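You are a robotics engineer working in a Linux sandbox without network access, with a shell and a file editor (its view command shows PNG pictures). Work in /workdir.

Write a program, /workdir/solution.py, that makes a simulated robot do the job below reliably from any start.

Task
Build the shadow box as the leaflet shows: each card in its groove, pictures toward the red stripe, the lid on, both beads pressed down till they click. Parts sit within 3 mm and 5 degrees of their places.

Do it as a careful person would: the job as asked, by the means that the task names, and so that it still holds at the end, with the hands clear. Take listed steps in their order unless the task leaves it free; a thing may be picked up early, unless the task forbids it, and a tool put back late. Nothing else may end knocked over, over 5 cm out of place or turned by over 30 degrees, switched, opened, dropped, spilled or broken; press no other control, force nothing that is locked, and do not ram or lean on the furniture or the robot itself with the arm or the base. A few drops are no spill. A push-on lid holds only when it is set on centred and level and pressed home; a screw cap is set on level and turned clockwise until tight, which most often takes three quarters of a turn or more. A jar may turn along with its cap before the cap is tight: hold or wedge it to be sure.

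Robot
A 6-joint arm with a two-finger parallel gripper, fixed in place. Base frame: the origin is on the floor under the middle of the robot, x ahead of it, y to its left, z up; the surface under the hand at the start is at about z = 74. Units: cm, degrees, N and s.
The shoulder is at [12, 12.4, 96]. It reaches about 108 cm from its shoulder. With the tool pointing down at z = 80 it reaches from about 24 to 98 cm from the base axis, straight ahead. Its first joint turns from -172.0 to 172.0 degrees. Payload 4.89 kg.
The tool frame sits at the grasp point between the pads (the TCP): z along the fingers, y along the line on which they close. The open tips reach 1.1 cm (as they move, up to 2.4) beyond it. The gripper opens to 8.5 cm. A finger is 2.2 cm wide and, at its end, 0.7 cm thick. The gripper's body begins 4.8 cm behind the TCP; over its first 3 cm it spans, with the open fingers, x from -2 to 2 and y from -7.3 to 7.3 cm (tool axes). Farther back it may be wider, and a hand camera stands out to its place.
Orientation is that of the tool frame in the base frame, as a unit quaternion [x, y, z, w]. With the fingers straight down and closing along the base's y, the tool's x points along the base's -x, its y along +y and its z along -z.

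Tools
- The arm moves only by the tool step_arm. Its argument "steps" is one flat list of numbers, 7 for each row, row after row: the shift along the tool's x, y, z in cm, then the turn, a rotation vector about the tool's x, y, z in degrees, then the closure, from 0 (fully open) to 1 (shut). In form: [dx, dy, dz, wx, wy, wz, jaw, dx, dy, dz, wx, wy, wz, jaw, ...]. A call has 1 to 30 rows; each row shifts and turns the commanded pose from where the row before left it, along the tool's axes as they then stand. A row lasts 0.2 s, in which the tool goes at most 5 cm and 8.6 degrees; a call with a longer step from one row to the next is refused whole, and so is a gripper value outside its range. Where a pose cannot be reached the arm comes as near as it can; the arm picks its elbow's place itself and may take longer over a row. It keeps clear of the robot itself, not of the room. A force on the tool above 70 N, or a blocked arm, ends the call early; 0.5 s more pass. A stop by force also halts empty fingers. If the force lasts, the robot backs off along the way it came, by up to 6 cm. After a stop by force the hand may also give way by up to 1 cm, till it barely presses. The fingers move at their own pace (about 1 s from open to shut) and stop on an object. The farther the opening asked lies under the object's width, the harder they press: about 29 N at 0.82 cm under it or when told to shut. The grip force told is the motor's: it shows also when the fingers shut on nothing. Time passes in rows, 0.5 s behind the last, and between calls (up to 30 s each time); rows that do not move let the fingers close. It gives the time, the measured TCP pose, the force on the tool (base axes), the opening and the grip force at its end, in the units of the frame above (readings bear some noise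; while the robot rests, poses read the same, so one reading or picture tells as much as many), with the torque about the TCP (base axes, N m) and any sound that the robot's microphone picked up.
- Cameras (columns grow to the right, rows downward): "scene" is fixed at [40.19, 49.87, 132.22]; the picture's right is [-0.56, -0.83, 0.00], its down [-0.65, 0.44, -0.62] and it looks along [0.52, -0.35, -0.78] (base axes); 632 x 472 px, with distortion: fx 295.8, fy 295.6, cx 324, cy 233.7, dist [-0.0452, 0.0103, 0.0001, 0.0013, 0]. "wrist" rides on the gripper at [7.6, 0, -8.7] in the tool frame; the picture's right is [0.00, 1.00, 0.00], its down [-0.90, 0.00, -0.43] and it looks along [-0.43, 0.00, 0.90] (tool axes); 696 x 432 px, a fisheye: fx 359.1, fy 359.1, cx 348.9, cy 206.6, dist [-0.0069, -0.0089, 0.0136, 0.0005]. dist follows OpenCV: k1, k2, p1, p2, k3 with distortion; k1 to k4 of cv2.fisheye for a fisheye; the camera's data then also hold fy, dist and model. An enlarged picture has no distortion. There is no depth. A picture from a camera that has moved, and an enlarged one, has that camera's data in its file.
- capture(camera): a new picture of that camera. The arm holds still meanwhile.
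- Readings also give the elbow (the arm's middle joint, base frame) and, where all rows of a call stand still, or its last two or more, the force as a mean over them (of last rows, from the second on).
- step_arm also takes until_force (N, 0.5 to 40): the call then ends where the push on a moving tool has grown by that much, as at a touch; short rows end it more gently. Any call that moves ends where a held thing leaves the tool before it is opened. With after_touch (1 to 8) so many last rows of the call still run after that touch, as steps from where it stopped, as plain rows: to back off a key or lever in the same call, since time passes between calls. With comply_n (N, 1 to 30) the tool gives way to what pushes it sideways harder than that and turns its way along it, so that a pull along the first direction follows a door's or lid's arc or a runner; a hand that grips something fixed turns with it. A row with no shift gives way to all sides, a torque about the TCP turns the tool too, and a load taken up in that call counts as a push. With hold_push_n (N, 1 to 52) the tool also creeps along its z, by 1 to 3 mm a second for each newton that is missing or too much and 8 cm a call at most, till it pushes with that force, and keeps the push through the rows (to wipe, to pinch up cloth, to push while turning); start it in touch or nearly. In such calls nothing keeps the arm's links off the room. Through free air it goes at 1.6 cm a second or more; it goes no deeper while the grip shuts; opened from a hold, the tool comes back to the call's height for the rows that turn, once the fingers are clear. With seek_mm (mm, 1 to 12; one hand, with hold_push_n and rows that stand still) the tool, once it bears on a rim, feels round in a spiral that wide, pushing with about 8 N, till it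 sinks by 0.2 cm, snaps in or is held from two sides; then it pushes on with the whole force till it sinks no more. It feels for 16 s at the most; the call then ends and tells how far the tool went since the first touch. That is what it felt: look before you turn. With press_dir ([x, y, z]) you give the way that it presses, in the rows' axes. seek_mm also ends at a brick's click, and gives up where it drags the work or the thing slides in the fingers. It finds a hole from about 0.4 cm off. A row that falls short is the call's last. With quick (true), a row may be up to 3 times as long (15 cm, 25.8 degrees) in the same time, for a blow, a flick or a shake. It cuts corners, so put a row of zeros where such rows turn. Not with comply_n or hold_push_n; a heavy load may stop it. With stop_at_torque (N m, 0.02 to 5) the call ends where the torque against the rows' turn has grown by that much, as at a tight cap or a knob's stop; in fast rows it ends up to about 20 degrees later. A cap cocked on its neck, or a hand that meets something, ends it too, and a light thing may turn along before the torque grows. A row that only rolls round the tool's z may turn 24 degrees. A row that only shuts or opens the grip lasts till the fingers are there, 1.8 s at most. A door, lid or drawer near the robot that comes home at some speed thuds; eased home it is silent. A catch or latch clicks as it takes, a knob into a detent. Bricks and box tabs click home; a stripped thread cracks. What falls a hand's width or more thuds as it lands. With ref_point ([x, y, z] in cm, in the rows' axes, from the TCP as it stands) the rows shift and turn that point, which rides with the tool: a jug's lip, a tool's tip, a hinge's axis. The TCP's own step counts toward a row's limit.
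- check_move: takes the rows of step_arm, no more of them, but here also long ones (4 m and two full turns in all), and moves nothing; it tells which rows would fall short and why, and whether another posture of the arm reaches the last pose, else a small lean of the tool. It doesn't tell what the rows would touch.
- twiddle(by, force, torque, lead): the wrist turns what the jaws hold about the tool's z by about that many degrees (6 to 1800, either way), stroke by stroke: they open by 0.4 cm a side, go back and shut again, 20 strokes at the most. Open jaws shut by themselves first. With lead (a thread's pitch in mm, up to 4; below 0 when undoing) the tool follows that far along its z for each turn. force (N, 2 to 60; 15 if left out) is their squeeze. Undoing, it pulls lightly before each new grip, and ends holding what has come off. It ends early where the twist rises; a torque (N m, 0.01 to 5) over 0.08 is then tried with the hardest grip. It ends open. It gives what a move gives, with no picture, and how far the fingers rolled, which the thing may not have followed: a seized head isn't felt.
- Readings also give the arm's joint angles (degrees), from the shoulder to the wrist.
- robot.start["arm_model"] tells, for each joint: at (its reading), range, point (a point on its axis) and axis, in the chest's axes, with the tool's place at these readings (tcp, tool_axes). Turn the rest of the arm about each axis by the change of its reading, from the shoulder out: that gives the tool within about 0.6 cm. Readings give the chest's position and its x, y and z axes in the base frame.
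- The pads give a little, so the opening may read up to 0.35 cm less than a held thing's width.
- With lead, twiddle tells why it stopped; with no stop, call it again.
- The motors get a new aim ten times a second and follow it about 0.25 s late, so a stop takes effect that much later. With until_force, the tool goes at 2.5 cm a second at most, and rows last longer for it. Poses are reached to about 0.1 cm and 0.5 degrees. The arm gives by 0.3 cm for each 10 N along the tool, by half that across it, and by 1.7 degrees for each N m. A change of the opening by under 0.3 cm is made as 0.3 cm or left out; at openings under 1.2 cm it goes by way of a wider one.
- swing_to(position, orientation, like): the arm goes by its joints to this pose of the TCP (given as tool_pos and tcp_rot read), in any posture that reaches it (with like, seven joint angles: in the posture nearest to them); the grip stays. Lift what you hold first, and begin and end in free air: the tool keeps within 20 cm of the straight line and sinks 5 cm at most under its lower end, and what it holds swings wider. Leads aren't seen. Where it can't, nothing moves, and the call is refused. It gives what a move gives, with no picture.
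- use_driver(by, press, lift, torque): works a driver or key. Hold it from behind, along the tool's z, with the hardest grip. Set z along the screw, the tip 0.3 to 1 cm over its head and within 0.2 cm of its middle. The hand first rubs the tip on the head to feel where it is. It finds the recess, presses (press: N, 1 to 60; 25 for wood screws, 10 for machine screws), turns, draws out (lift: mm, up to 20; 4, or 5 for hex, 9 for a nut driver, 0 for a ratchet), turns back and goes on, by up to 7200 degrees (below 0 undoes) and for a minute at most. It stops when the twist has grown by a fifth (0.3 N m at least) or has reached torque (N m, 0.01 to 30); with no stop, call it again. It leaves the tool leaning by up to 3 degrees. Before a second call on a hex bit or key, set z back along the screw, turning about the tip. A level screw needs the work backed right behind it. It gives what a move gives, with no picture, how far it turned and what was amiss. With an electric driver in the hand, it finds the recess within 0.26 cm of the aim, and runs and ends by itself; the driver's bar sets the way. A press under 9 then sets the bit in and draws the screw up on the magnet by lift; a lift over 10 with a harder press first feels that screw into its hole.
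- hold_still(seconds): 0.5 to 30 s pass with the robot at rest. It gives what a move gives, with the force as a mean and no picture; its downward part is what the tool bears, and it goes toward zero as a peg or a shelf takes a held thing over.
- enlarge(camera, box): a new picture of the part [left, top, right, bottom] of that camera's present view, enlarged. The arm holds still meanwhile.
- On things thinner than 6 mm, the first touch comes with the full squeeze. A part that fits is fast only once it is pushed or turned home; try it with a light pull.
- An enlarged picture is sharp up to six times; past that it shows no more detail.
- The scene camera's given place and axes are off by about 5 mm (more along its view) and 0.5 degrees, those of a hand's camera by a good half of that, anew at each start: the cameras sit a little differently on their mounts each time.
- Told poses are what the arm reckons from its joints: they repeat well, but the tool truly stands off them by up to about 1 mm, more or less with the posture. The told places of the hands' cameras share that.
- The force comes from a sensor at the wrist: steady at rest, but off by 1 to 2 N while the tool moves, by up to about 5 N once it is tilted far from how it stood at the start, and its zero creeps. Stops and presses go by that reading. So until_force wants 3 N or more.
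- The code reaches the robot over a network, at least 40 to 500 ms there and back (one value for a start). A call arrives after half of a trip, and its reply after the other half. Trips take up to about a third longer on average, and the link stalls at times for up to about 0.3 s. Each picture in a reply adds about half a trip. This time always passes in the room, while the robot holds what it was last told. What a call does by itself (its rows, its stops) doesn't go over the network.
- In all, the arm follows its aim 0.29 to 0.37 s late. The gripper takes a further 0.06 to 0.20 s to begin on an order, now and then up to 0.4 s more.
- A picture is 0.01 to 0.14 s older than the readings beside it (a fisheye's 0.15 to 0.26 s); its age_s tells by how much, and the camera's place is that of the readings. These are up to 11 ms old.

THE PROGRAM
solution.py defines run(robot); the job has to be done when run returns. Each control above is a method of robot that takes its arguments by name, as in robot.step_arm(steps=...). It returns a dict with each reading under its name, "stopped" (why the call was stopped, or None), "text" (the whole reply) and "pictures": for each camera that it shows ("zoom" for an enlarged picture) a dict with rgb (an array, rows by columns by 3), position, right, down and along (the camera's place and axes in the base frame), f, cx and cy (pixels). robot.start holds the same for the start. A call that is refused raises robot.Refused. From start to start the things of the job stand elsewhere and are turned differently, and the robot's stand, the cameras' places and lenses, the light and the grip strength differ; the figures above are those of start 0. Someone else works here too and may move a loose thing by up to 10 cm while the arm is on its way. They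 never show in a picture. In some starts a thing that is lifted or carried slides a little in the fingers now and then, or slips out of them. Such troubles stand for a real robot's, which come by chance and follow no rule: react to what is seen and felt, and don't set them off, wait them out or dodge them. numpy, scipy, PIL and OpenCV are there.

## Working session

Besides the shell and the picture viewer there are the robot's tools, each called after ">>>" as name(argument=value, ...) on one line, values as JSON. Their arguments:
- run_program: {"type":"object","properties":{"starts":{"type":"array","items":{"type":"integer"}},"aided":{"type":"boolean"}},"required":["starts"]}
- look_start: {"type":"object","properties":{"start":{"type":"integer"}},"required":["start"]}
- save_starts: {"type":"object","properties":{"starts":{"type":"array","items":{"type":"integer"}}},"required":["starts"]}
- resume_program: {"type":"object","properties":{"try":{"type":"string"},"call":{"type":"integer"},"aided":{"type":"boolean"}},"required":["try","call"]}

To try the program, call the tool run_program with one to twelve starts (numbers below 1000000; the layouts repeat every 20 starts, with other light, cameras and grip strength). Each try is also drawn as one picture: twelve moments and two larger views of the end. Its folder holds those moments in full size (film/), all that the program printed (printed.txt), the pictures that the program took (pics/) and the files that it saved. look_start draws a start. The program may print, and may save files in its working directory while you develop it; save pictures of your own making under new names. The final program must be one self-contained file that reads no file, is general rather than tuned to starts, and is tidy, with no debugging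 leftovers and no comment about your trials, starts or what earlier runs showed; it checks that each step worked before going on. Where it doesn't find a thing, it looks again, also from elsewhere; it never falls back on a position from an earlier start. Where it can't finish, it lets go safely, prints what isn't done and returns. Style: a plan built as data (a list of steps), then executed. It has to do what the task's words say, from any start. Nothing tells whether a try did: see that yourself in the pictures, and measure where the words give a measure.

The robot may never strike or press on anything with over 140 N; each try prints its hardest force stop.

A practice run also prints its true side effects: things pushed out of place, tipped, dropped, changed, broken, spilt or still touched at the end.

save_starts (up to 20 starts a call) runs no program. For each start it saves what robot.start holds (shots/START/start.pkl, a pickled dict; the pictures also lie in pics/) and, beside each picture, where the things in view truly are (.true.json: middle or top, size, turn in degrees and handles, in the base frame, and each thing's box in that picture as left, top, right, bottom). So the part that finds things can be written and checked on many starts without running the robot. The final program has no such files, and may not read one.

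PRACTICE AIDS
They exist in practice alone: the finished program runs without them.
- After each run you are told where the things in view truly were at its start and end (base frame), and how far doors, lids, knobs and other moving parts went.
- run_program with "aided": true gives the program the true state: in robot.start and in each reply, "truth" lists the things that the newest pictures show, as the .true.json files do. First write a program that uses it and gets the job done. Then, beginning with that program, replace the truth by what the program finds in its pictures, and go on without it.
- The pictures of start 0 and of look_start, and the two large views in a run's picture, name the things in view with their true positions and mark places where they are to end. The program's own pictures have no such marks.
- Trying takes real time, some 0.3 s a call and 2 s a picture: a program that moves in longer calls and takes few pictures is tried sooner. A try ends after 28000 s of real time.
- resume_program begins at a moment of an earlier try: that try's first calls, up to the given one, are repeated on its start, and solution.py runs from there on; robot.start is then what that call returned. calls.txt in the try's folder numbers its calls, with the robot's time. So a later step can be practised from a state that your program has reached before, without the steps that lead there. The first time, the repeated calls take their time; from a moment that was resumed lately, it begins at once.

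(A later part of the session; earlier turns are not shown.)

View /tmp/a.png

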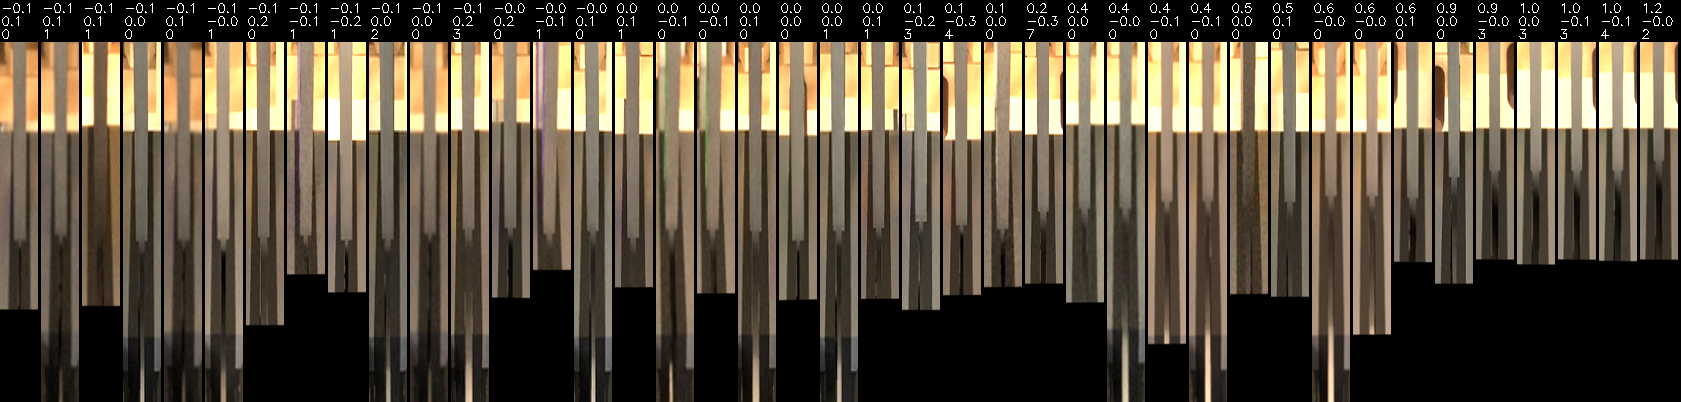

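```bash
cd /workdir && wc -l src/*.py && cat src/00_head.py src/10_geometry.py src/20_models.py
```

```text
   82 src/00_head.py
  150 src/10_geometry.py
  121 src/20_models.py
  403 src/30_vision.py
  160 src/50_arm.py
  272 src/55_bench.py
  362 src/60_job.py
 1550 total
"""Builds the shadow box: six cards into their grooves, the lid on, both beads pressed home.

Lengths are in cm, angles in degrees, poses are 4 x 4 matrices. The kit's frame has its origin on the
board under the middle of the case, x away from the red stripe, y to the left and z up. A card's frame
has its origin in the card's middle, x toward its top edge and z out of its picture.
"""
from collections import namedtuple
from copy import copy
from functools import cached_property, lru_cache
from itertools import islice, permutations, product

import cv2
import numpy as np
from numpy.linalg import inv, norm
from scipy.optimize import least_squares
from scipy.spatial.transform import Rotation

# The leaflet's steps. Grooves count from the back; pegs are left (1) and right (-1).
PLAN = [
    ("insert_card", "yellow sunset card", 0),
    ("insert_card", "purple hill card", 1),
    ("insert_card", "red town card", 2),
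    ("insert_card", "green tree card", 3),
    ("insert_card", "blue river card", 4),
    ("insert_card", "cream arch card", 5),
    ("put_lid_on", "lid"),
    ("press_bead_on", "first bead", 1),
    ("press_bead_on", "second bead", -1),
]
ATTEMPTS = 8

# ---------------------------------------------------------------- the kit's and the hand's measures

TABLE_Z = 74.0
BOARD_THICKNESS = 1.05
BOARD = (-9.5, 15.5, -42.0, 42.0)
WORK_LIMIT_BACK, WORK_LIMIT_RIGHT = 43.0, -64.0
CASE_HALF = (6.2, 8.1)
CASE_FLOOR, CASE_TOP = 1.6, 11.8
GROOVE_PITCH = 1.9
PEG_Y, PEG_TOP = 7.3, 13.4
STANDS = [(11.5, 29.0), (11.5, -18.0), (2.5, 21.0), (2.5, -18.0), (-6.5, 18.0), (-6.5, -18.0)]
STAND_HEIGHT = 2.4
CARD_HALF, CARD_THICKNESS = (5.0, 6.4), 0.2
LID_THICKNESS, KNOB_RADIUS, KNOB_TOP = 0.6, 1.1, 3.1
LEAFLET_HALF, LEAFLET_DEPTH, LEAFLET_HEIGHT = 21.0, 19.3, 26.5
BEAD_RADIUS = 1.0
BEAD_PROFILE = [(-1.0, 0.8), (-0.71, 0.985), (0.19, 0.995), (0.75, 0.81), (1.02, 0.4), (1.05, 0.02)]

# Looks: the logarithms of red and of blue over green, less those of the board's wood, and how speckled a thing is.
LID_LOOK, BACK_LOOK, BEAD_REDNESS = (0.15, 0.0, 0.04), (-0.045, 0.1, 0.01), 0.57
CARD_LOOKS = {"yellow sunset card": (0.07, -0.6, 0.08), "purple hill card": (0.17, 0.6, 0.04),
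              "red town card": (0.76, 0.11, 0.06), "green tree card": (-0.42, -0.32, 0.16),
              "blue river card": (-0.42, 0.56, 0.04), "cream arch card": (-0.02, 0.06, 0.16)}

# What tells the cards apart: the lines of their windows or prints, as (to the left, above the foot).
WINDOW = [(5.45, 5.4), (5.45, 8.8), (-5.45, 8.8), (-5.45, 5.4)]
CARD_LINES = {
    "yellow sunset card": [[(2.0, 7.7), (1.7, 8.45), (-0.3, 8.45), (-0.6, 7.85), (2.0, 7.7)],
                           [(4.4, 6.95), (4.1, 7.6), (2.1, 7.7), (1.75, 7.0), (4.4, 6.95)],
                           [(5.0, 2.85), (-5.0, 3.1)], [(5.0, 2.1), (-5.0, 2.35)]],
    "purple hill card": [WINDOW, [(5.45, 4.7), (2.75, 6.6), (1.3, 5.4), (0, 4.8), (-1.45, 5.5), (-2.75, 5.0),
                                  (-4.1, 5.8), (-5.45, 5.25)]],
    "red town card": [WINDOW] + [[(5.45 - 1.36 * i, z), (4.77 - 1.36 * i, z + 0.6), (4.09 - 1.36 * i, z)]
                                 for i, z in enumerate((3.65, 4.15, 3.35, 4.65, 3.55, 3.95, 3.15, 3.8))],
    "green tree card": [WINDOW, [(5.0, 2.35), (4.07, 6.0), (3.15, 2.4), (-3.15, 2.4), (-4.07, 5.2), (-5.0, 2.35)]],
    "blue river card": [WINDOW, [(5.2, 1.5), (1.3, 1.5)], [(0.95, 2.1), (0, 3.8), (-0.95, 2.1)],
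                        [(-1.3, 1.5), (-5.2, 1.5)]],
    "cream arch card": [[(5.45 * np.cos(a), 6.2 + 2.6 * np.sin(a)) for a in np.linspace(0, np.pi, 13)],
                        [(5.2, 0.8), (-5.2, 0.8)]],
}

SHOULDER_OFFSET = 12.7
FULL_OPENING = 8.5
TIP = 2.4
CAMERA_PLACE, CAMERA_PITCH = (7.62, 0.0, -8.68), 25.44


class Trouble(Exception):
    """A step didn't work; it may be tried again."""


# ---------------------------------------------------------------- poses and shapes

def shift(x=0.0, y=0.0, z=0.0):
    T = np.eye(4)
    T[:3, 3] = x, y, z
    return T


def nudge(v):
    """The pose of a shift v[:3] and a rotation vector v[3:6] in degrees."""
    T = shift(*v[:3])
    T[:3, :3] = cv2.Rodrigues(np.radians(np.asarray(v[3:6], float)))[0]
    return T


def nudges(vs):
    poses = np.tile(np.eye(4), (len(vs), 1, 1))
    poses[:, :3, 3], poses[:, :3, :3] = vs[:, :3], Rotation.from_rotvec(vs[:, 3:], degrees=True).as_matrix()
    return poses


def spin(axis, degrees):
    return nudge(degrees * np.eye(6)[3 + "xyz".index(axis)])


def step_between(A, B):
    """The six numbers v with A @ nudge(v) == B."""
    D = inv(A) @ B
    return np.r_[D[:3, 3], Rotation.from_matrix(D[:3, :3]).as_rotvec(degrees=True)]


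def carry(T, points):
    return np.asarray(points, float) @ T[:3, :3].T + T[:3, 3]


def carry_all(poses, points):
    return points @ poses[:, :3, :3].transpose(0, 2, 1) + poses[:, None, :3, 3]


def unit(v):
    return v / (norm(v, axis=-1, keepdims=True) + 1e-12)


def framed(axes, position):
    """The pose with these three axes, made exactly square."""
    u, _, vt = np.linalg.svd(np.transpose(axes))
    T = shift(*position)
    T[:3, :3] = u @ vt
    return T


def pointing_down(heading, lean=0.0):
    """Fingers down and the camera's side toward `heading`; the hand leans to that side by `lean`."""
    return spin("z", heading) @ spin("x", 180) @ spin("y", -lean)


def heading_of(T):
    return np.degrees(np.arctan2(T[1, 0], T[0, 0]))


def tilt_of(T):
    return np.degrees(np.arccos(np.clip(T[2, 2], -1, 1)))


def near(A, B, distance, angle):
    v = step_between(A, B)
    return norm(v[:3]) < distance and norm(v[3:]) < angle


def prism(outline, axis, low, high):
    """Edges and bounding planes (normal, offset) of a convex outline drawn out along an axis."""
    n = len(outline)
    corners = np.zeros((2, n, 3))
    corners[:, :, [i for i in range(3) if i != axis]] = outline
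    corners[:, :, axis] = [[min(low, high)], [max(low, high)]]
    following = np.roll(corners, -1, axis=1)
    edges = np.concatenate([np.stack(corners, 1), np.stack([corners, following], 2).reshape(-1, 2, 3)])
    along = np.eye(3)[axis]
    normals = unit(np.cross(along, following[0] - corners[0]))
    normals *= np.sign(normals[0] @ (corners[0, 0] - corners[0].mean(0)))
    normals = np.vstack([normals, along, -along])
    return edges, np.c_[normals, (corners.reshape(-1, 3) @ normals.T).max(0)]


def block(x0, x1, y0, y1, z0, z1):
    return prism([(x0, y0), (x1, y0), (x1, y1), (x0, y1)], 2, z0, z1)


def ring(x, y, z, radius, n=16):
    a = np.linspace(0, 2 * np.pi, n + 1)
    points = np.c_[np.cos(a), np.sin(a), 0 * a] * radius / np.cos(np.pi / n) + (x, y, z)
    return np.stack([points[:-1], points[1:]], 1)


def moved_solids(T, solids):
    return [np.c_[s[:, :3] @ T[:3, :3].T, s[:, 3] + s[:, :3] @ T[:3, :3].T @ T[:3, 3]] for s in solids]


def distance_to(solids, points):
    """A lower bound of each point's distance from the nearest solid; below zero inside."""
    return np.min([(points @ s[:, :3].T - s[:, 3]).max(-1) for s in solids], axis=0)


def first_hit(eye, rays, solids):
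    """How many times its length each ray from the eye runs till it enters a solid."""
    nearest = np.full(len(rays), np.inf)
    for s in solids:
        rate = rays @ s[:, :3].T
        rate[np.abs(rate) < 1e-9] = 1e-9
        t = (s[:, 3] - 0.012 - s[:, :3] @ eye) / rate
        enters, leaves = np.where(rate < 0, t, 0).max(1), np.where(rate > 0, t, np.inf).min(1)
        nearest = np.where(enters < leaves, np.minimum(nearest, enters), nearest)
    return nearest


class Shape:
    """Points along a thing's edges, and the convex solids that it is made of."""

    def __init__(self, edges, solids, spacing):
        points, tangents = [], []
        for a, b in np.concatenate(edges):
            n = max(1, int(norm(b - a) / spacing))
            points.append(a + np.outer((np.arange(n) + 0.5) / n, b - a))
            tangents.append(np.tile(unit(b - a), (n, 1)))
        self.points, self.tangents, self.solids = np.vstack(points), np.vstack(tangents), solids

    @classmethod
    def of(cls, parts, spacing):
        return cls([p[0] for p in parts], [p[1] for p in parts], spacing)

    def joined(self, other, pose):
        both = copy(self)
        both.points = np.vstack([self.points, carry(pose, other.points)])
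        both.tangents = np.vstack([self.tangents, other.tangents @ pose[:3, :3].T])
        both.solids = self.solids + moved_solids(pose, other.solids)
        return both

    def outline(self, view, pose):
        return self


class RoundShape(Shape):
    """A convex thing without edges: what a view shows of it is its outline."""

    def outline(self, view, pose):
        uv = view.pixels(carry(pose, self.points)).astype(np.float32)
        hull = self.points[cv2.convexHull(uv, returnPoints=False)[:, 0]]
        return Shape([np.stack([hull, np.roll(hull, -1, axis=0)], 1)], [], 0.1)


def case_shape():
    (wide, long), floor, top = CASE_HALF, CASE_FLOOR, CASE_TOP
    parts = [block(-wide, wide, -long, long, 0, floor)]
    for side in (1, -1):
        wall = [(6.48, floor), (long, floor), (long, top - 0.24), (long - 0.15, top), (6.63, top), (6.48, top - 0.24)]
        parts.append(prism([(side * y, z) for y, z in wall], 0, -wide, wide))
        for i in range(-3, 4):
            a, b = np.clip(i * GROOVE_PITCH + np.array([-0.8, 0.8]), -6.15, 6.15)
            rib = [(a, floor), (b, floor), (b, top - 0.38), (b - 0.25, top), (a + 0.25, top), (a, top - 0.38)]
            parts.append(prism(rib, 1, side * 5.88, side * 6.48))
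    return Shape.of(parts, 0.35)


def board_shape():
    """The board with the jaws of its stands."""
    top = STAND_HEIGHT
    jaw = np.array([(0.12, 0), (0.93, 0), (0.93, top - 0.14), (0.83, top), (0.22, top), (0.12, top - 0.14)])
    jaws = [prism(jaw * (a, 1) + (x, 0), 1, y + b * 5.2, y + b * 6.4) for (x, y), a, b in product(STANDS, (1, -1), (1, -1))]
    return Shape.of([block(*BOARD, -BOARD_THICKNESS, 0)] + jaws, 0.6)


def card_block():
    high, wide = CARD_HALF
    return block(-high, high, -wide, wide, -CARD_THICKNESS / 2, CARD_THICKNESS / 2)


def card_lines(lines):
    edges = [[(up - CARD_HALF[0], left, face * CARD_THICKNESS / 2) for left, up in pair]
             for line in lines for pair in zip(line, line[1:]) for face in (1, -1)]
    return Shape([np.array(edges)], [card_block()[1]], 0.25)


def lid_shape():
    """Its origin is the middle of the underside."""
    (wide, long), top = CASE_HALF, LID_THICKNESS
    edges = [block(-wide, wide, -long, long, 0, top)[0]]
    solids = [block(-wide, wide, -1.3, 1.3, 0, top)[1],
              prism(ring(0, 0, 0, KNOB_RADIUS, 8)[:, 0, :2], 2, 0, KNOB_TOP)[1]]
    for side in (1, -1):
        edges += [block(-5, 5, side * 1.3, side * 5.6, 0, top)[0], ring(0, side * PEG_Y, top, 0.405)]
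        solids += [block(side * 5, side * wide, -long, long, 0, top)[1],
                   block(-wide, wide, side * 5.6, side * long, 0, top)[1]]
    return Shape(edges, solids, 0.25)


def bead_shape():
    """Its origin is its middle; the hole is at the bottom."""
    octagon = ring(0, 0, 0, BEAD_RADIUS - 0.05, 8)[:, 0, :2]
    return RoundShape([ring(0, 0, z, radius, 32) for z, radius in BEAD_PROFILE], [prism(octagon, 2, -1, 1)[1]], 1)


def leaflet_shape(margin):
    """Its origin is the middle of the printed face's lower edge."""
    side = [(-margin, 0), (LEAFLET_DEPTH + margin, 0), (LEAFLET_DEPTH / 2, LEAFLET_HEIGHT + 3 * margin)]
    return Shape.of([prism(side, 1, -LEAFLET_HALF - margin, LEAFLET_HALF + margin)], 0.7)


def ground_solids():
    return [block(-200, 200, -200, 200, -50, -BOARD_THICKNESS)[1], block(*BOARD, -2, 0)[1]]


def fitting_solids():
    """The stands in the rough, and the bounds of the place of work."""
    parts = [block(WORK_LIMIT_BACK, 200, -200, 200, 0, 200), block(-20, 200, -200, WORK_LIMIT_RIGHT, 0, 200)]
    for (x, y), s in product(STANDS, (1, -1)):
        parts.append(block(x - 0.93, x + 0.93, y + s * 5.2, y + s * 6.4, 0, STAND_HEIGHT))
    return [solid for _, solid in parts]


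def rough_case_shape():
    wide, long = CASE_HALF
    parts = [block(-wide, wide, -long, long, 0, CASE_FLOOR)]
    for s in (1, -1):
        parts += [block(-wide, wide, s * 5.88, s * long, 0, CASE_TOP),
                  block(-0.35, 0.35, s * PEG_Y - 0.35, s * PEG_Y + 0.35, 0, PEG_TOP)]
    return Shape.of(parts, 1)


def tip_reach(opening):
    return TIP - 1.3 * (opening / FULL_OPENING) ** 3


def finger_solids(opening):
    """What the fingers hide from the hand's camera, in the tool's frame."""
    half, tip = opening / 2, tip_reach(opening)
    solids = [block(-4, 2.4, -4, 4, -9, -4.3)[1]]
    for side in (1, -1):
        solids += [block(-1.2, 1.2, side * (half - 0.1), side * (half + 1.5), tip - 4.2, tip + 0.1)[1],
                   block(-2.1, 2.1, side * (half - 1.2), side * (half + 3.4), -8, tip - 3.7)[1]]
    return solids


@lru_cache
def hand_balls(opening):
    """Balls (x, y, z, radius) that fill the hand, in the tool's frame."""
    half, tip, share = opening / 2, tip_reach(opening), opening / FULL_OPENING
    knuckles = np.linspace((half + 1.3, tip - 3.6), (half + 2.55, tip - 5.05), 3).tolist()
    knuckles += np.linspace(knuckles[-1], (5.55 + 0.7 * share, -6.35 - 2.4 * share), 4).tolist()
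    finger = [*product((-1.1, 1.1), (half, half + 0.6), [tip], [0]),
              *product(np.linspace(-0.8, 0.8, 4), [half + 0.3], tip - np.arange(0.3, 3.7, 0.5), [0.3]),
              *product((-0.6, 0.6), [half + 0.9], tip - np.arange(1.4, 3.7, 0.7), [0.5]),
              *[(x, y, z, 0.9) for x in (-1, 1) for y, z in knuckles]]
    body = [*product((-0.7, 0.7), np.linspace(-3.6, 3.6, 5), (-6.1, -8), [1.4]),
            *product([0], [0], np.arange(-9.5, -27, -2), [4.4]),
            *product((5, 6.8, 8.6, 10.4), (-1.2, 1.2), (-8.4, -10.4, -12.4), [1.5]),
            *product([-4.5], (-1, 1), (-8, -10.5), [1.8])]
    return np.vstack([finger, np.array(finger) * (1, -1, 1, 1), body])


CASE, LID, BEAD, LEAFLET = case_shape(), lid_shape(), bead_shape(), leaflet_shape(0)
CARD, ROUGH_CASE = Shape.of([card_block()], 0.25), rough_case_shape()
CLOSED_CASE = CASE.joined(LID, shift(z=CASE_TOP))
CARD_MARKS = {name: card_lines(lines) for name, lines in CARD_LINES.items()}
BARE_BOARD, BOARD_WITH_STANDS = Shape.of([block(*BOARD, -BOARD_THICKNESS, 0)], 0.8), board_shape()
GROUND, FITTINGS = ground_solids(), fitting_solids()
MOUNT = shift(*CAMERA_PLACE) @ spin("y", -CAMERA_PITCH) @ spin("z", 90)
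UPRIGHT = shift(z=CARD_HALF[0]) @ spin("y", -90)
BEAD_RESTS = [np.eye(4), spin("y", 180)] + [spin("z", a) @ spin("y", b) for a in range(0, 360, 30) for b in (90, 148)]
FLIPS = [np.eye(4), spin("x", 180), spin("y", 180), spin("z", 180)]
```

```bash
cd /workdir && cat src/30_vision.py
```

```text
# ---------------------------------------------------------------- pictures

class View:
    """A picture and its camera. `lens` corrects what is told: shift, turn and focal length in percent."""

    def __init__(self, picture, opening=None, lens=np.zeros(7), cast=np.zeros(3, np.float32)):
        self.picture, self.lens = picture, lens
        self.told = framed([picture[k] for k in ("right", "down", "along")], picture["position"])
        self.fingers = [] if opening is None else finger_solids(opening)
        self.log = cv2.GaussianBlur(np.log(picture["rgb"].astype(np.float32) + 20), (0, 0), 0.8) - cast
        self.size = np.array(self.log.shape[1::-1])

    @property
    def pose(self):
        return self.told @ nudge(self.lens)

    @property
    def eye(self):
        return self.pose[:3, 3]

    @property
    def tool(self):
        return self.told @ inv(MOUNT)

    def scale(self, point):
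        """Pixels to a cm at this point."""
        return self.picture["f"] / norm(point - self.eye, axis=-1)

    def pixels(self, points, lens=None):
        """Where points of the base frame show in the picture."""
        lens, p = self.lens if lens is None else lens, self.picture
        x, y, z = np.moveaxis(carry(inv(self.told @ nudge(lens)), points), -1, 0)
        z = np.maximum(z, 1e-3)
        a, b, d = x / z, y / z, p.get("dist")
        r2 = a * a + b * b + 1e-12
        if d is not None and p["model"] == "fisheye":
            t = np.arctan(np.sqrt(r2))
            k = t * np.polyval([*d[3::-1], 1], t * t) / np.sqrt(r2)
            a, b = a * k, b * k
        elif d is not None:
            k = np.polyval([d[4], d[1], d[0], 1], np.minimum(r2, 3))
            a, b = (a * k + 2 * d[2] * a * b + d[3] * (r2 + 2 * a * a),
                    b * k + 2 * d[3] * a * b + d[2] * (r2 + 2 * b * b))
        gain = 1 + lens[6] / 100
        return np.stack([p["cx"] + gain * p["f"] * a, p["cy"] + gain * p.get("fy", p["f"]) * b], -1)

    def rays(self, uv):
        """The directions in which places of an enlarged picture lie."""
        p = self.picture
        flat = (np.asarray(uv) - (p["cx"], p["cy"])) / (p["f"] * (1 + self.lens[6] / 100))
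        return unit(np.insert(flat, 2, 1, axis=-1)) @ self.pose[:3, :3].T

    def sees(self, points, solids=()):
        """Which points lie in the picture, behind neither the fingers nor the solids."""
        uv = self.pixels(points)
        seen = np.all((uv > 3) & (uv < self.size - 4), axis=1)
        cover = moved_solids(self.tool, self.fingers) + list(solids)
        seen[seen] = first_hit(self.eye, points[seen] - self.eye, cover) > 1
        return seen

    def sample(self, uv):
        """The logarithm of the colour at a two-dimensional array of pixel places."""
        return cv2.remap(self.log, uv.astype(np.float32), None, cv2.INTER_LINEAR, borderMode=cv2.BORDER_REPLICATE)

    @cached_property
    def grain(self):
        """For each pixel the doubled angle of the edge there, as a vector that is near 1 long at a clear edge."""
        gx, gy = (cv2.Sobel(self.log, cv2.CV_32F, i, 1 - i, scale=1 / 8) for i in (1, 0))
        xx, yy, xy = (gx * gx).sum(2), (gy * gy).sum(2), (gx * gy).sum(2)
        return np.dstack([yy - xx, -2 * xy]) / (xx + yy + 0.03 ** 2)[..., None]

    def agreement(self, a, b, blur):
        """How well edges of the picture run from points a toward points b close by, within `blur` cm."""
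        uv = self.pixels(a)
        x, y = np.moveaxis(unit(self.pixels(b) - uv), -1, 0)
        grain = cv2.GaussianBlur(self.grain, (0, 0), blur * np.median(self.scale(a[:, 0])))
        column, row = np.moveaxis(np.clip(np.round(uv), -1, self.size).astype(int), -1, 0)
        grain = np.pad(grain, ((0, 1), (0, 1), (0, 0)))[row, column]
        return grain[..., 0] * (x * x - y * y) + grain[..., 1] * 2 * x * y

    def edges_near(self, points, tangents, radius):
        """For each point of an edge: the picture's edge beside it, its normal, and whether there is one."""
        uv = self.pixels(points)
        along = self.pixels(points + 0.01 * tangents) - uv
        end_on = norm(along, axis=1) < 0.002 * self.scale(points)
        along = unit(along)
        normal = along[:, ::-1] * (-1, 1)
        offsets = np.arange(-radius - 1, radius + 1.01, 0.5)
        line = uv[:, None] + offsets[:, None] * normal[:, None]
        profile = np.mean([self.sample(line + t * along[:, None]) for t in (-3, -1.5, 0, 1.5, 3)], axis=0)
        slope = norm(profile[:, 2:] - profile[:, :-2], axis=2)
        before, here, after = slope[:, :-2], slope[:, 1:-1], slope[:, 2:]
        peaks, offsets = np.where((here > before) & (here >= after), here, 0), offsets[2:-2]
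        weight = np.minimum(peaks, 0.15) * np.exp(-(offsets / radius) ** 2)
        best = np.arange(len(uv)), weight.argmax(1)
        fine = 0.25 * (before[best] - after[best]) / np.minimum(before[best] - 2 * here[best] + after[best], -1e-6)
        return uv + (offsets[best[1]] + fine)[:, None] * normal, normal, (peaks[best] > 0.035) & ~end_on


def solve(residuals, x, spread, steps):
    """Gauss-Newton steps that let outliers count little; x is drawn to zero by its `spread`."""
    for _ in range(steps):
        r = residuals(x)
        J = np.stack([(residuals(x + d) - r) / 1e-3 for d in 1e-3 * np.eye(len(x))], 1)
        weight, pull = 0.1 / (1 + r * r), 1 / np.square(spread)
        x = x - np.linalg.solve(J.T @ (J * weight[:, None]) + np.diag(pull), J.T @ (r * weight) + pull * x)
    return x


def fit_edges(views, shape, pose_of, x, spread, radii, cover=(), lens_of=lambda x, i: None):
    """Lays a shape on the edges of pictures. Its pose, and the lens of view i, are functions of x.

    Returns x and the support: the share of the shape's visible points that have an edge right at them.
    """
    def gaps(x):
        return np.concatenate([((views[i].pixels(carry(pose_of(x), points), lens_of(x, i)) - uv) * normal).sum(1)
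                               for i, points, uv, normal in matches])

    for radius in radii:
        T, matches, visible = pose_of(x), [], 0.0
        for i, view in enumerate(views):
            view.lens = view.lens if lens_of(x, i) is None else lens_of(x, i)
            edges = shape.outline(view, T)
            seen = view.sees(carry(T, edges.points), moved_solids(T, edges.solids) + list(cover))
            visible += seen.sum() + 0.03 * len(seen)
            if seen.any():
                points, tangents = edges.points[seen], edges.tangents[seen] @ T[:3, :3].T
                uv, normal, found = view.edges_near(carry(T, points), tangents, radius)
                matches.append((i, points[found], uv[found], normal[found]))
        if sum(len(points) for _, points, _, _ in matches) < 6:
            return x, 0.0
        x = solve(lambda x: gaps(x) * 4 / radius, x, spread, 3)
    return x, np.sum(np.abs(gaps(x)) < 1.2) / visible


def fit_pose(views, shape, guess, spread, radii, cover=()):
    """The pose of a shape near a guess, and its support."""
    x, support = fit_edges(views, shape, lambda x: guess @ nudge(x), np.zeros(6), spread, radii, cover)
    return guess @ nudge(x), support


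def scores(view, points, tangents, poses, blur):
    """For each pose of these edge points, how well the view bears it out."""
    return view.agreement(carry_all(poses, points), carry_all(poses, points + 0.01 * tangents), blur).mean(1)


def search_pose(views, shape, guess, spread, blur, cover=(), tries=2000):
    """Tries many poses round a guess, then ever closer round the best, and fits the winner."""
    random, best = np.random.default_rng(0), guess[None]
    for scale in 0.6 ** np.arange(5 + int(max(spread[:3]))):
        poses = np.repeat(best, tries // len(best), axis=0) @ nudges(random.normal(size=(tries, 6)) * spread * scale)
        score = np.zeros(tries)
        for view in views:
            edges = shape.outline(view, best[0])
            seen = view.sees(carry(best[0], edges.points), moved_solids(best[0], edges.solids) + list(cover))
            i = random.permutation(np.flatnonzero(seen))[:150]
            score += len(i) and len(i) * scores(view, edges.points[i], edges.tangents[i], poses, blur * scale)
        best = poses[np.argsort(-score)[:40]]
    return fit_pose(views, shape, best[0], spread, (5, 3, 2), cover)


def calibrate(views, case, cover):
    """The correction of the hand's camera and the case's pose on which views of it agree, and the support."""
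    def case_of(x):
        return case @ nudge([*x[7:10], 0, 0, x[10]])

    def gaps(x):
        return np.concatenate([view.pixels(carry(case_of(x), points), x[:7]) - uv for view, uv in places]).ravel() / 10

    points, spread = CASE.points[::10], [0.3] * 6 + [0.6] + [1] * 4
    singly = [search_pose([view], CASE, case, [0.5, 0.5, 0.4, 0.3, 0.3, 0.7], 0.3, cover) for view in views]
    places = [(view, view.pixels(carry(pose, points))) for view, (pose, _) in zip(views, singly)]
    x, support = fit_edges(views, CASE, case_of, solve(gaps, np.zeros(11), spread, 6), spread, (5, 3, 2), cover,
                           lens_of=lambda x, i: x[:7])
    return x[:7], case_of(x), support


def match_flat(view, area, reach, cell, headings, feature, patches):
    """Searches the plane of the pose `area`, within `reach` (x, y) of it, for a pattern of rectangles.

    A patch is (x0, x1, y0, y1, weight); the weighted means of the feature are summed. Returns pose and score.
    """
    margin = np.abs(np.array(patches)[:, :4]).max() + cell
    half = int((np.hypot(*reach) + margin) / cell)
    n, pad = 2 * half + 1, int(margin / cell)
    grid = np.dstack([*np.meshgrid(*[np.arange(-half, half + 1) * cell] * 2, indexing="ij"), np.zeros((n, n))])
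    points = carry(area, grid)
    seen = view.sees(points.reshape(-1, 3)).reshape(n, n)
    if not seen.any():
        return area, 0.0
    values = feature(view.sample(view.pixels(points)))
    values = np.where(seen, values - values[seen].mean(), 0).astype(np.float32)
    inner, best = grid[pad:n - pad, pad:n - pad], (area, -np.inf)
    for heading in headings:
        sums = cv2.integral(cv2.warpAffine(values, cv2.getRotationMatrix2D((half, half), -heading, 1), (n, n)))
        score = 0
        for *bounds, weight in patches:
            i0, i1, j0, j1 = np.round(np.array(bounds) / cell + 0.5).astype(int) + pad
            window = [[sums[i:i + n - 2 * pad, j:j + n - 2 * pad] for j in (j0, j1)] for i in (i0, i1)]
            score += weight * (window[1][1] - window[1][0] - window[0][1] + window[0][0]) / ((i1 - i0) * (j1 - j0))
        score[np.any(np.abs(carry(spin("z", heading), inner)[..., :2]) > reach, axis=2)] = -np.inf
        at = np.unravel_index(score.argmax(), score.shape)
        if score[at] > best[1]:
            best = area @ spin("z", heading) @ shift(*inner[at]), score[at]
    return best


def redness(log):
    return log[..., 0] - log[..., 1]


def find_board(view):
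    """The rough pose of the light board on the table, its back away from the robot, and the support."""
    x0, x1, y0, y1 = BOARD
    wide = (x1 - x0) / 2
    patches = [(-wide, wide, y0, y1, 1), (-wide - 3, -wide, y0, y1, -0.35), (wide, wide + 3, y0, y1, -0.35),
               (-wide, wide, y0 - 3, y0, -0.15), (-wide, wide, y1, y1 + 3, -0.15)]

    def wood(log):
        return np.minimum(redness(log), np.percentile(redness(view.log), 80)) + 0.15 * log[..., 1].clip(4.5, 5.3)

    area = shift(45, 0, TABLE_Z + BOARD_THICKNESS)
    pose, _ = match_flat(view, area, (50, 85), 1.0, np.arange(-90, 90, 2), wood, patches)
    if pose[:2, 0] @ pose[:2, 3] < 0:
        pose = pose @ spin("z", 180)
    return fit_pose([view], BARE_BOARD, pose @ shift(wide - x1), [3, 3, 0.01, 0.01, 0.01, 3], (8, 5, 3, 2))


def find_leaflet(view, kit):
    """The pose of the leaflet behind the board, which is redder than the table, and the support."""
    w, paper = LEAFLET_HALF, BACK_LOOK[0] - 0.04
    patches = [(0, 4, -w, w, 1), (-1.5, 0, -w, w, -0.4), (0, 4, -w - 5, -w - 1, -0.15), (0, 4, w + 1, w + 5, -0.15)]
    area = kit @ shift(BOARD[1] + 9, 0, -BOARD_THICKNESS)
    pose, _ = match_flat(view, area, (8, 20), 0.5, np.arange(-20, 21), lambda log: redness(log).clip(paper - 0.1, paper), patches)
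    return search_pose([view], LEAFLET, pose, [0.2, 0.7, 0.01, 0.01, 0.01, 0.5], 0.4)


def tinted(view, uv, looks):
    """Which pixel places have the tint of one of the looks."""
    log = view.sample(uv)
    tints = (log - log[..., 1:2])[..., ::2]
    return np.any([norm(tints - look[:2], axis=-1) < 0.04 + 0.3 * norm(look) for look in looks], axis=0)


def straight_edges(view, looks):
    """The rays to both ends of the long straight edges in an enlarged picture that have these looks on a side."""
    layers = [np.clip((view.log[..., c] - 3) * 97, 0, 255).astype(np.uint8) for c in (0, 2)]
    found = [cv2.createLineSegmentDetector().detect(layer)[0] for layer in layers]
    ends = np.vstack([np.zeros((1, 1, 4))] + [f for f in found if f is not None]).reshape(-1, 2, 2)
    along, aside = np.linspace(ends[:, 0], ends[:, 1], 9, axis=1), unit(np.diff(ends, axis=1))[..., ::-1] * (-4, 4)
    rays = view.rays(ends[np.any([tinted(view, along + s * aside, looks).mean(1) > 0.5 for s in (1, -1)], axis=0)])
    return rays[norm(rays[:, 0] - rays[:, 1], axis=1) > 0.05]


def edges_in_space(views, looks, known):
    """The end points of such edges on which the views agree, and which lie on none of the known solids."""
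    found = [np.zeros((0, 2, 3))]
    for (first, a), (second, b) in permutations([(view, straight_edges(view, looks)) for view in views], 2):
        planes = unit(np.cross(b[:, 0], b[:, 1]))
        ranges = (planes @ (second.eye - first.eye)) / (a @ planes.T + 1e-9)
        ends = (first.eye + ranges[..., None] * a[:, :, None]).transpose(0, 2, 1, 3)
        toward = unit(ends.mean(2) - second.eye)
        fits = np.all((ends[..., 2] > TABLE_Z - 0.3) & (ends[..., 2] < TABLE_Z + 26), axis=2)
        fits &= norm(toward - unit(b.sum(1)), axis=2) < 0.5 * norm(b[:, 0] - b[:, 1], axis=1)
        found.append(ends[fits & (norm(ends[:, :, 0] - ends[:, :, 1], axis=2) < 18)])
    ends = np.vstack(found)
    points = np.linspace(ends[:, 0], ends[:, 1], 9, axis=1)
    free = np.median(distance_to(known, points), axis=1) > 0.2
    ends, points = ends[free], points[free]
    if not len(ends):
        return ends
    agreed = sum(view.agreement(points[:, :-1], points[:, 1:], 0.1).mean(1) for view in views) / len(views)
    return ends[np.argsort(-agreed * norm(ends[:, 0] - ends[:, 1], axis=1) ** 0.3)[:200]]


def find_plate(views, shape, half, looks, ground, known):
    """A flat thing of this half size and these looks, in any pose clear of the known solids, and the support."""
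    def likeness(pose):
        return max(look_score(views, pose @ shift(z=face), half, sides, known) for sides in {looks, looks[::-1]})

    def clear(poses):
        gaps = distance_to(known, carry_all(poses, rim.points))
        return (gaps.min(1) > -0.7) & (np.median(gaps, axis=1) > 0.15)

    poses, face = [], shape.points[:, 2].max()
    for ends, (along, across) in product(edges_in_space(views, looks, known), (half, half[::-1])):
        for a, b in (ends, ends[::-1]):
            x = unit(b - a)
            y = unit(np.cross((0.01, 0.02, 1), x))
            rolls = nudges(np.outer(np.arange(0, 360, 6), (0, 0, 0, 1, 0, 0)))
            middle = shift(along, across) @ spin("z", 0 if along == half[0] else 90)
            poses.append(framed([x, y, np.cross(x, y)], a) @ rolls @ middle)
    if not poses:
        return None, 0.0
    poses = np.vstack(poses)
    poses[poses[:, 2, 2] < 0] @= spin("x", 180)
    rim = Shape.of([block(-half[0], half[0], -half[1], half[1], 0, 1e-3)], 1.5)
    poses = poses[distance_to(ground, carry_all(poses, rim.points[:4])).min(1) > -0.6]
    score = sum(scores(view, rim.points[4:], rim.tangents[4:], poses, 0.25) for view in views)
    poses, score = poses[np.argsort(-score)[:8000]], -np.sort(-score)[:8000]
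    border = carry_all(poses, rim.points[4:] * 0.92)
    score += sum(tinted(view, view.pixels(border), looks).mean(1) for view in views)
    poses = poses[np.argsort(-score)[:1500]]
    poses, fits = poses[clear(poses)], [(None, 0.0)]
    for _ in range(60):
        if not len(poses) or len(fits) > 6 or fits[-1][1] > 0.75:
            break
        guess = poses[0] @ shift(z=-face)
        parallel = np.abs(np.sum(poses[:, :3, :3] * guess[:3, :3], axis=1)).min(1) > 0.99
        poses = poses[~parallel | (norm((poses - poses[0])[:, :3, 3], axis=1) > 0.9)]
        if likeness(guess) > 0.25:
            pose, support = search_pose(views, shape, guess, [0.3, 0.3, 0.3, 2, 2, 2], 0.25, ground + known)
            fits += [(pose, support * min(likeness(pose) / 0.5, 1))] if clear(pose[None])[0] else []
    return max(fits, key=lambda fit: fit[1])


def mark_score(views, name, pose, cover):
    """How well the lines of this card's window or print show at the pose."""
    marks, total = CARD_MARKS[name], [0.0] * 10
    for view in views:
        points = carry(pose, marks.points)
        seen = view.sees(points, moved_solids(pose, marks.solids) + cover)
        if seen.any() and abs(unit(view.eye - pose[:3, 3]) @ pose[:3, 2]) > 0.3:
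            ahead = carry(pose, marks.points + 0.01 * marks.tangents)
            total += view.agreement(points[seen, None], ahead[seen, None], 0.08).ravel().tolist()
    return np.mean(total)


def look_score(views, pose, half, looks, cover):
    """The share of a flat thing's border that has the looks of its face and back; less where little of it shows."""
    x, y = np.subtract(half, 0.45)
    border, alike, total = carry(pose, Shape.of([block(-x, x, -y, y, 0, 1e-3)], 0.6).points), 0.0, 0.4
    for view in views:
        seen, facing = view.sees(border, cover), unit(view.eye - pose[:3, 3]) @ pose[:3, 2]
        if abs(facing) > 0.25 and seen.sum() > 20:
            log, look = view.sample(view.pixels(border)[None])[0][seen], looks[int(facing < 0)]
            tints = (log - log[:, 1:2])[:, ::2]
            shown = np.insert(tints, 2, 2 * np.median(norm(np.diff(tints, axis=0), axis=1)), axis=1)
            alike += abs(facing) * np.sum(norm(shown - look, axis=1) < 0.05 + 0.3 * norm(look)) / len(border)
            total += abs(facing) * seen.mean()
    return alike / total


def sight_held_card(view, pose):
    """The pose of a card that may have swung in the fingers, told by the far end of its grey edge, and the support."""
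    high, wide = CARD_HALF
    grip = view.tool @ shift(z=TIP - 1)
    corner = carry(pose, (-high, wide * np.sign(carry(inv(pose), view.eye)[1]), 0))
    ray, across = unit(corner - view.eye), grip[:3, 1]
    area = framed([np.cross(across, ray), across, ray], corner)
    patches = [(-0.3, 0, -0.07, 0.07, 1), (0, 0.3, -0.07, 0.07, -0.7),
               (-0.3, 0, 0.16, 0.26, -0.15), (-0.3, 0, -0.26, -0.16, -0.15)]
    found, contrast = match_flat(view, area, (1.4, 0.25), 0.02, [0], lambda log: log[..., 2] - log[..., 0], patches)
    swing = (inv(area) @ found)[0, 3] / (np.cross(across, corner - grip[:3, 3]) @ area[:3, 0])
    return grip @ spin("y", np.degrees(swing)) @ inv(grip) @ pose, contrast


def spot_beads(view, solids):
    """The rough places of round red things of a bead's size that rest on the solids."""
    red, places = (redness(view.log) > BEAD_REDNESS).astype(np.uint8), []
    for outline in cv2.findContours(red, cv2.RETR_EXTERNAL, cv2.CHAIN_APPROX_NONE)[0]:
        middle, radius = cv2.minEnclosingCircle(outline)
        if len(outline) > 25 and cv2.contourArea(cv2.convexHull(outline)) > 1.8 * radius ** 2:
            ray = view.rays([middle])
            place = view.eye + ray[0] * (min(first_hit(view.eye, ray, solids)[0], 200) - BEAD_RADIUS / abs(ray[0, 2]))
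            if 0.75 < radius / view.scale(place) / BEAD_RADIUS < 1.7:
                places.append(place)
    return places


def crossing(eyes, points):
    """Where the lines of sight from the eyes through the points come closest together."""
    rays = unit(np.subtract(points, eyes))
    across = np.eye(3) - rays[:, :, None] * rays[:, None]
    return np.linalg.solve(across.sum(0), np.einsum("nij,nj->i", across, eyes))


def hole_vote(view, pose):
    """Above zero where a dark hole shows just as this pose of the bead has it, below where it fails to."""
    if unit(pose[:3, 3] - view.eye) @ pose[:3, 2] < 0.3:
        return 0.0
    rings = np.array([ring(0, 0, BEAD_PROFILE[0][0], radius)[:, 0] for radius in (0.2, 0.6)])
    inside, around = view.sample(view.pixels(carry(pose, rings)))[..., 0]
    return np.clip(around - inside, 0, 0.4).mean() - 0.12


def sight_bead(view, guess, known):
    """The pose of a bead near a guess, and the support. Of its place, the `known` axes give its distance."""
    pose, support = search_pose([view], BEAD, guess, [0.2, 0.2, 0.3, 0.01, 0.01, 0.01], 0.1)
    ray, gap = pose[:3, 3] - view.eye, (guess - pose)[:3, 3]
    return shift(*ray * (ray[known] @ gap[known]) / (ray[known] @ ray[known])) @ pose, support


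def fit_bead(views, place):
    """The pose of a bead near a place, in whichever way it rests, and the support."""
    lens, spread, fits = views[0].lens, [0.3, 0.3, 0.3, 15, 15, 1] + [0.06] * 2 * len(views), []
    for guess in (shift(*place) @ rest for rest in BEAD_RESTS):
        x, support = fit_edges(views, BEAD, lambda x: guess @ nudge(x), np.zeros(len(spread)), spread, (14, 9, 6, 4, 3),
                               lens_of=lambda x, i: lens + np.pad(x[6 + 2 * i:8 + 2 * i], (0, 5)))
        fits.append((guess @ nudge(x), support, sum(hole_vote(view, guess @ nudge(x)) for view in views)))
    return max(fits, key=lambda fit: fit[1] + 0.5 * fit[2])[:2]
```

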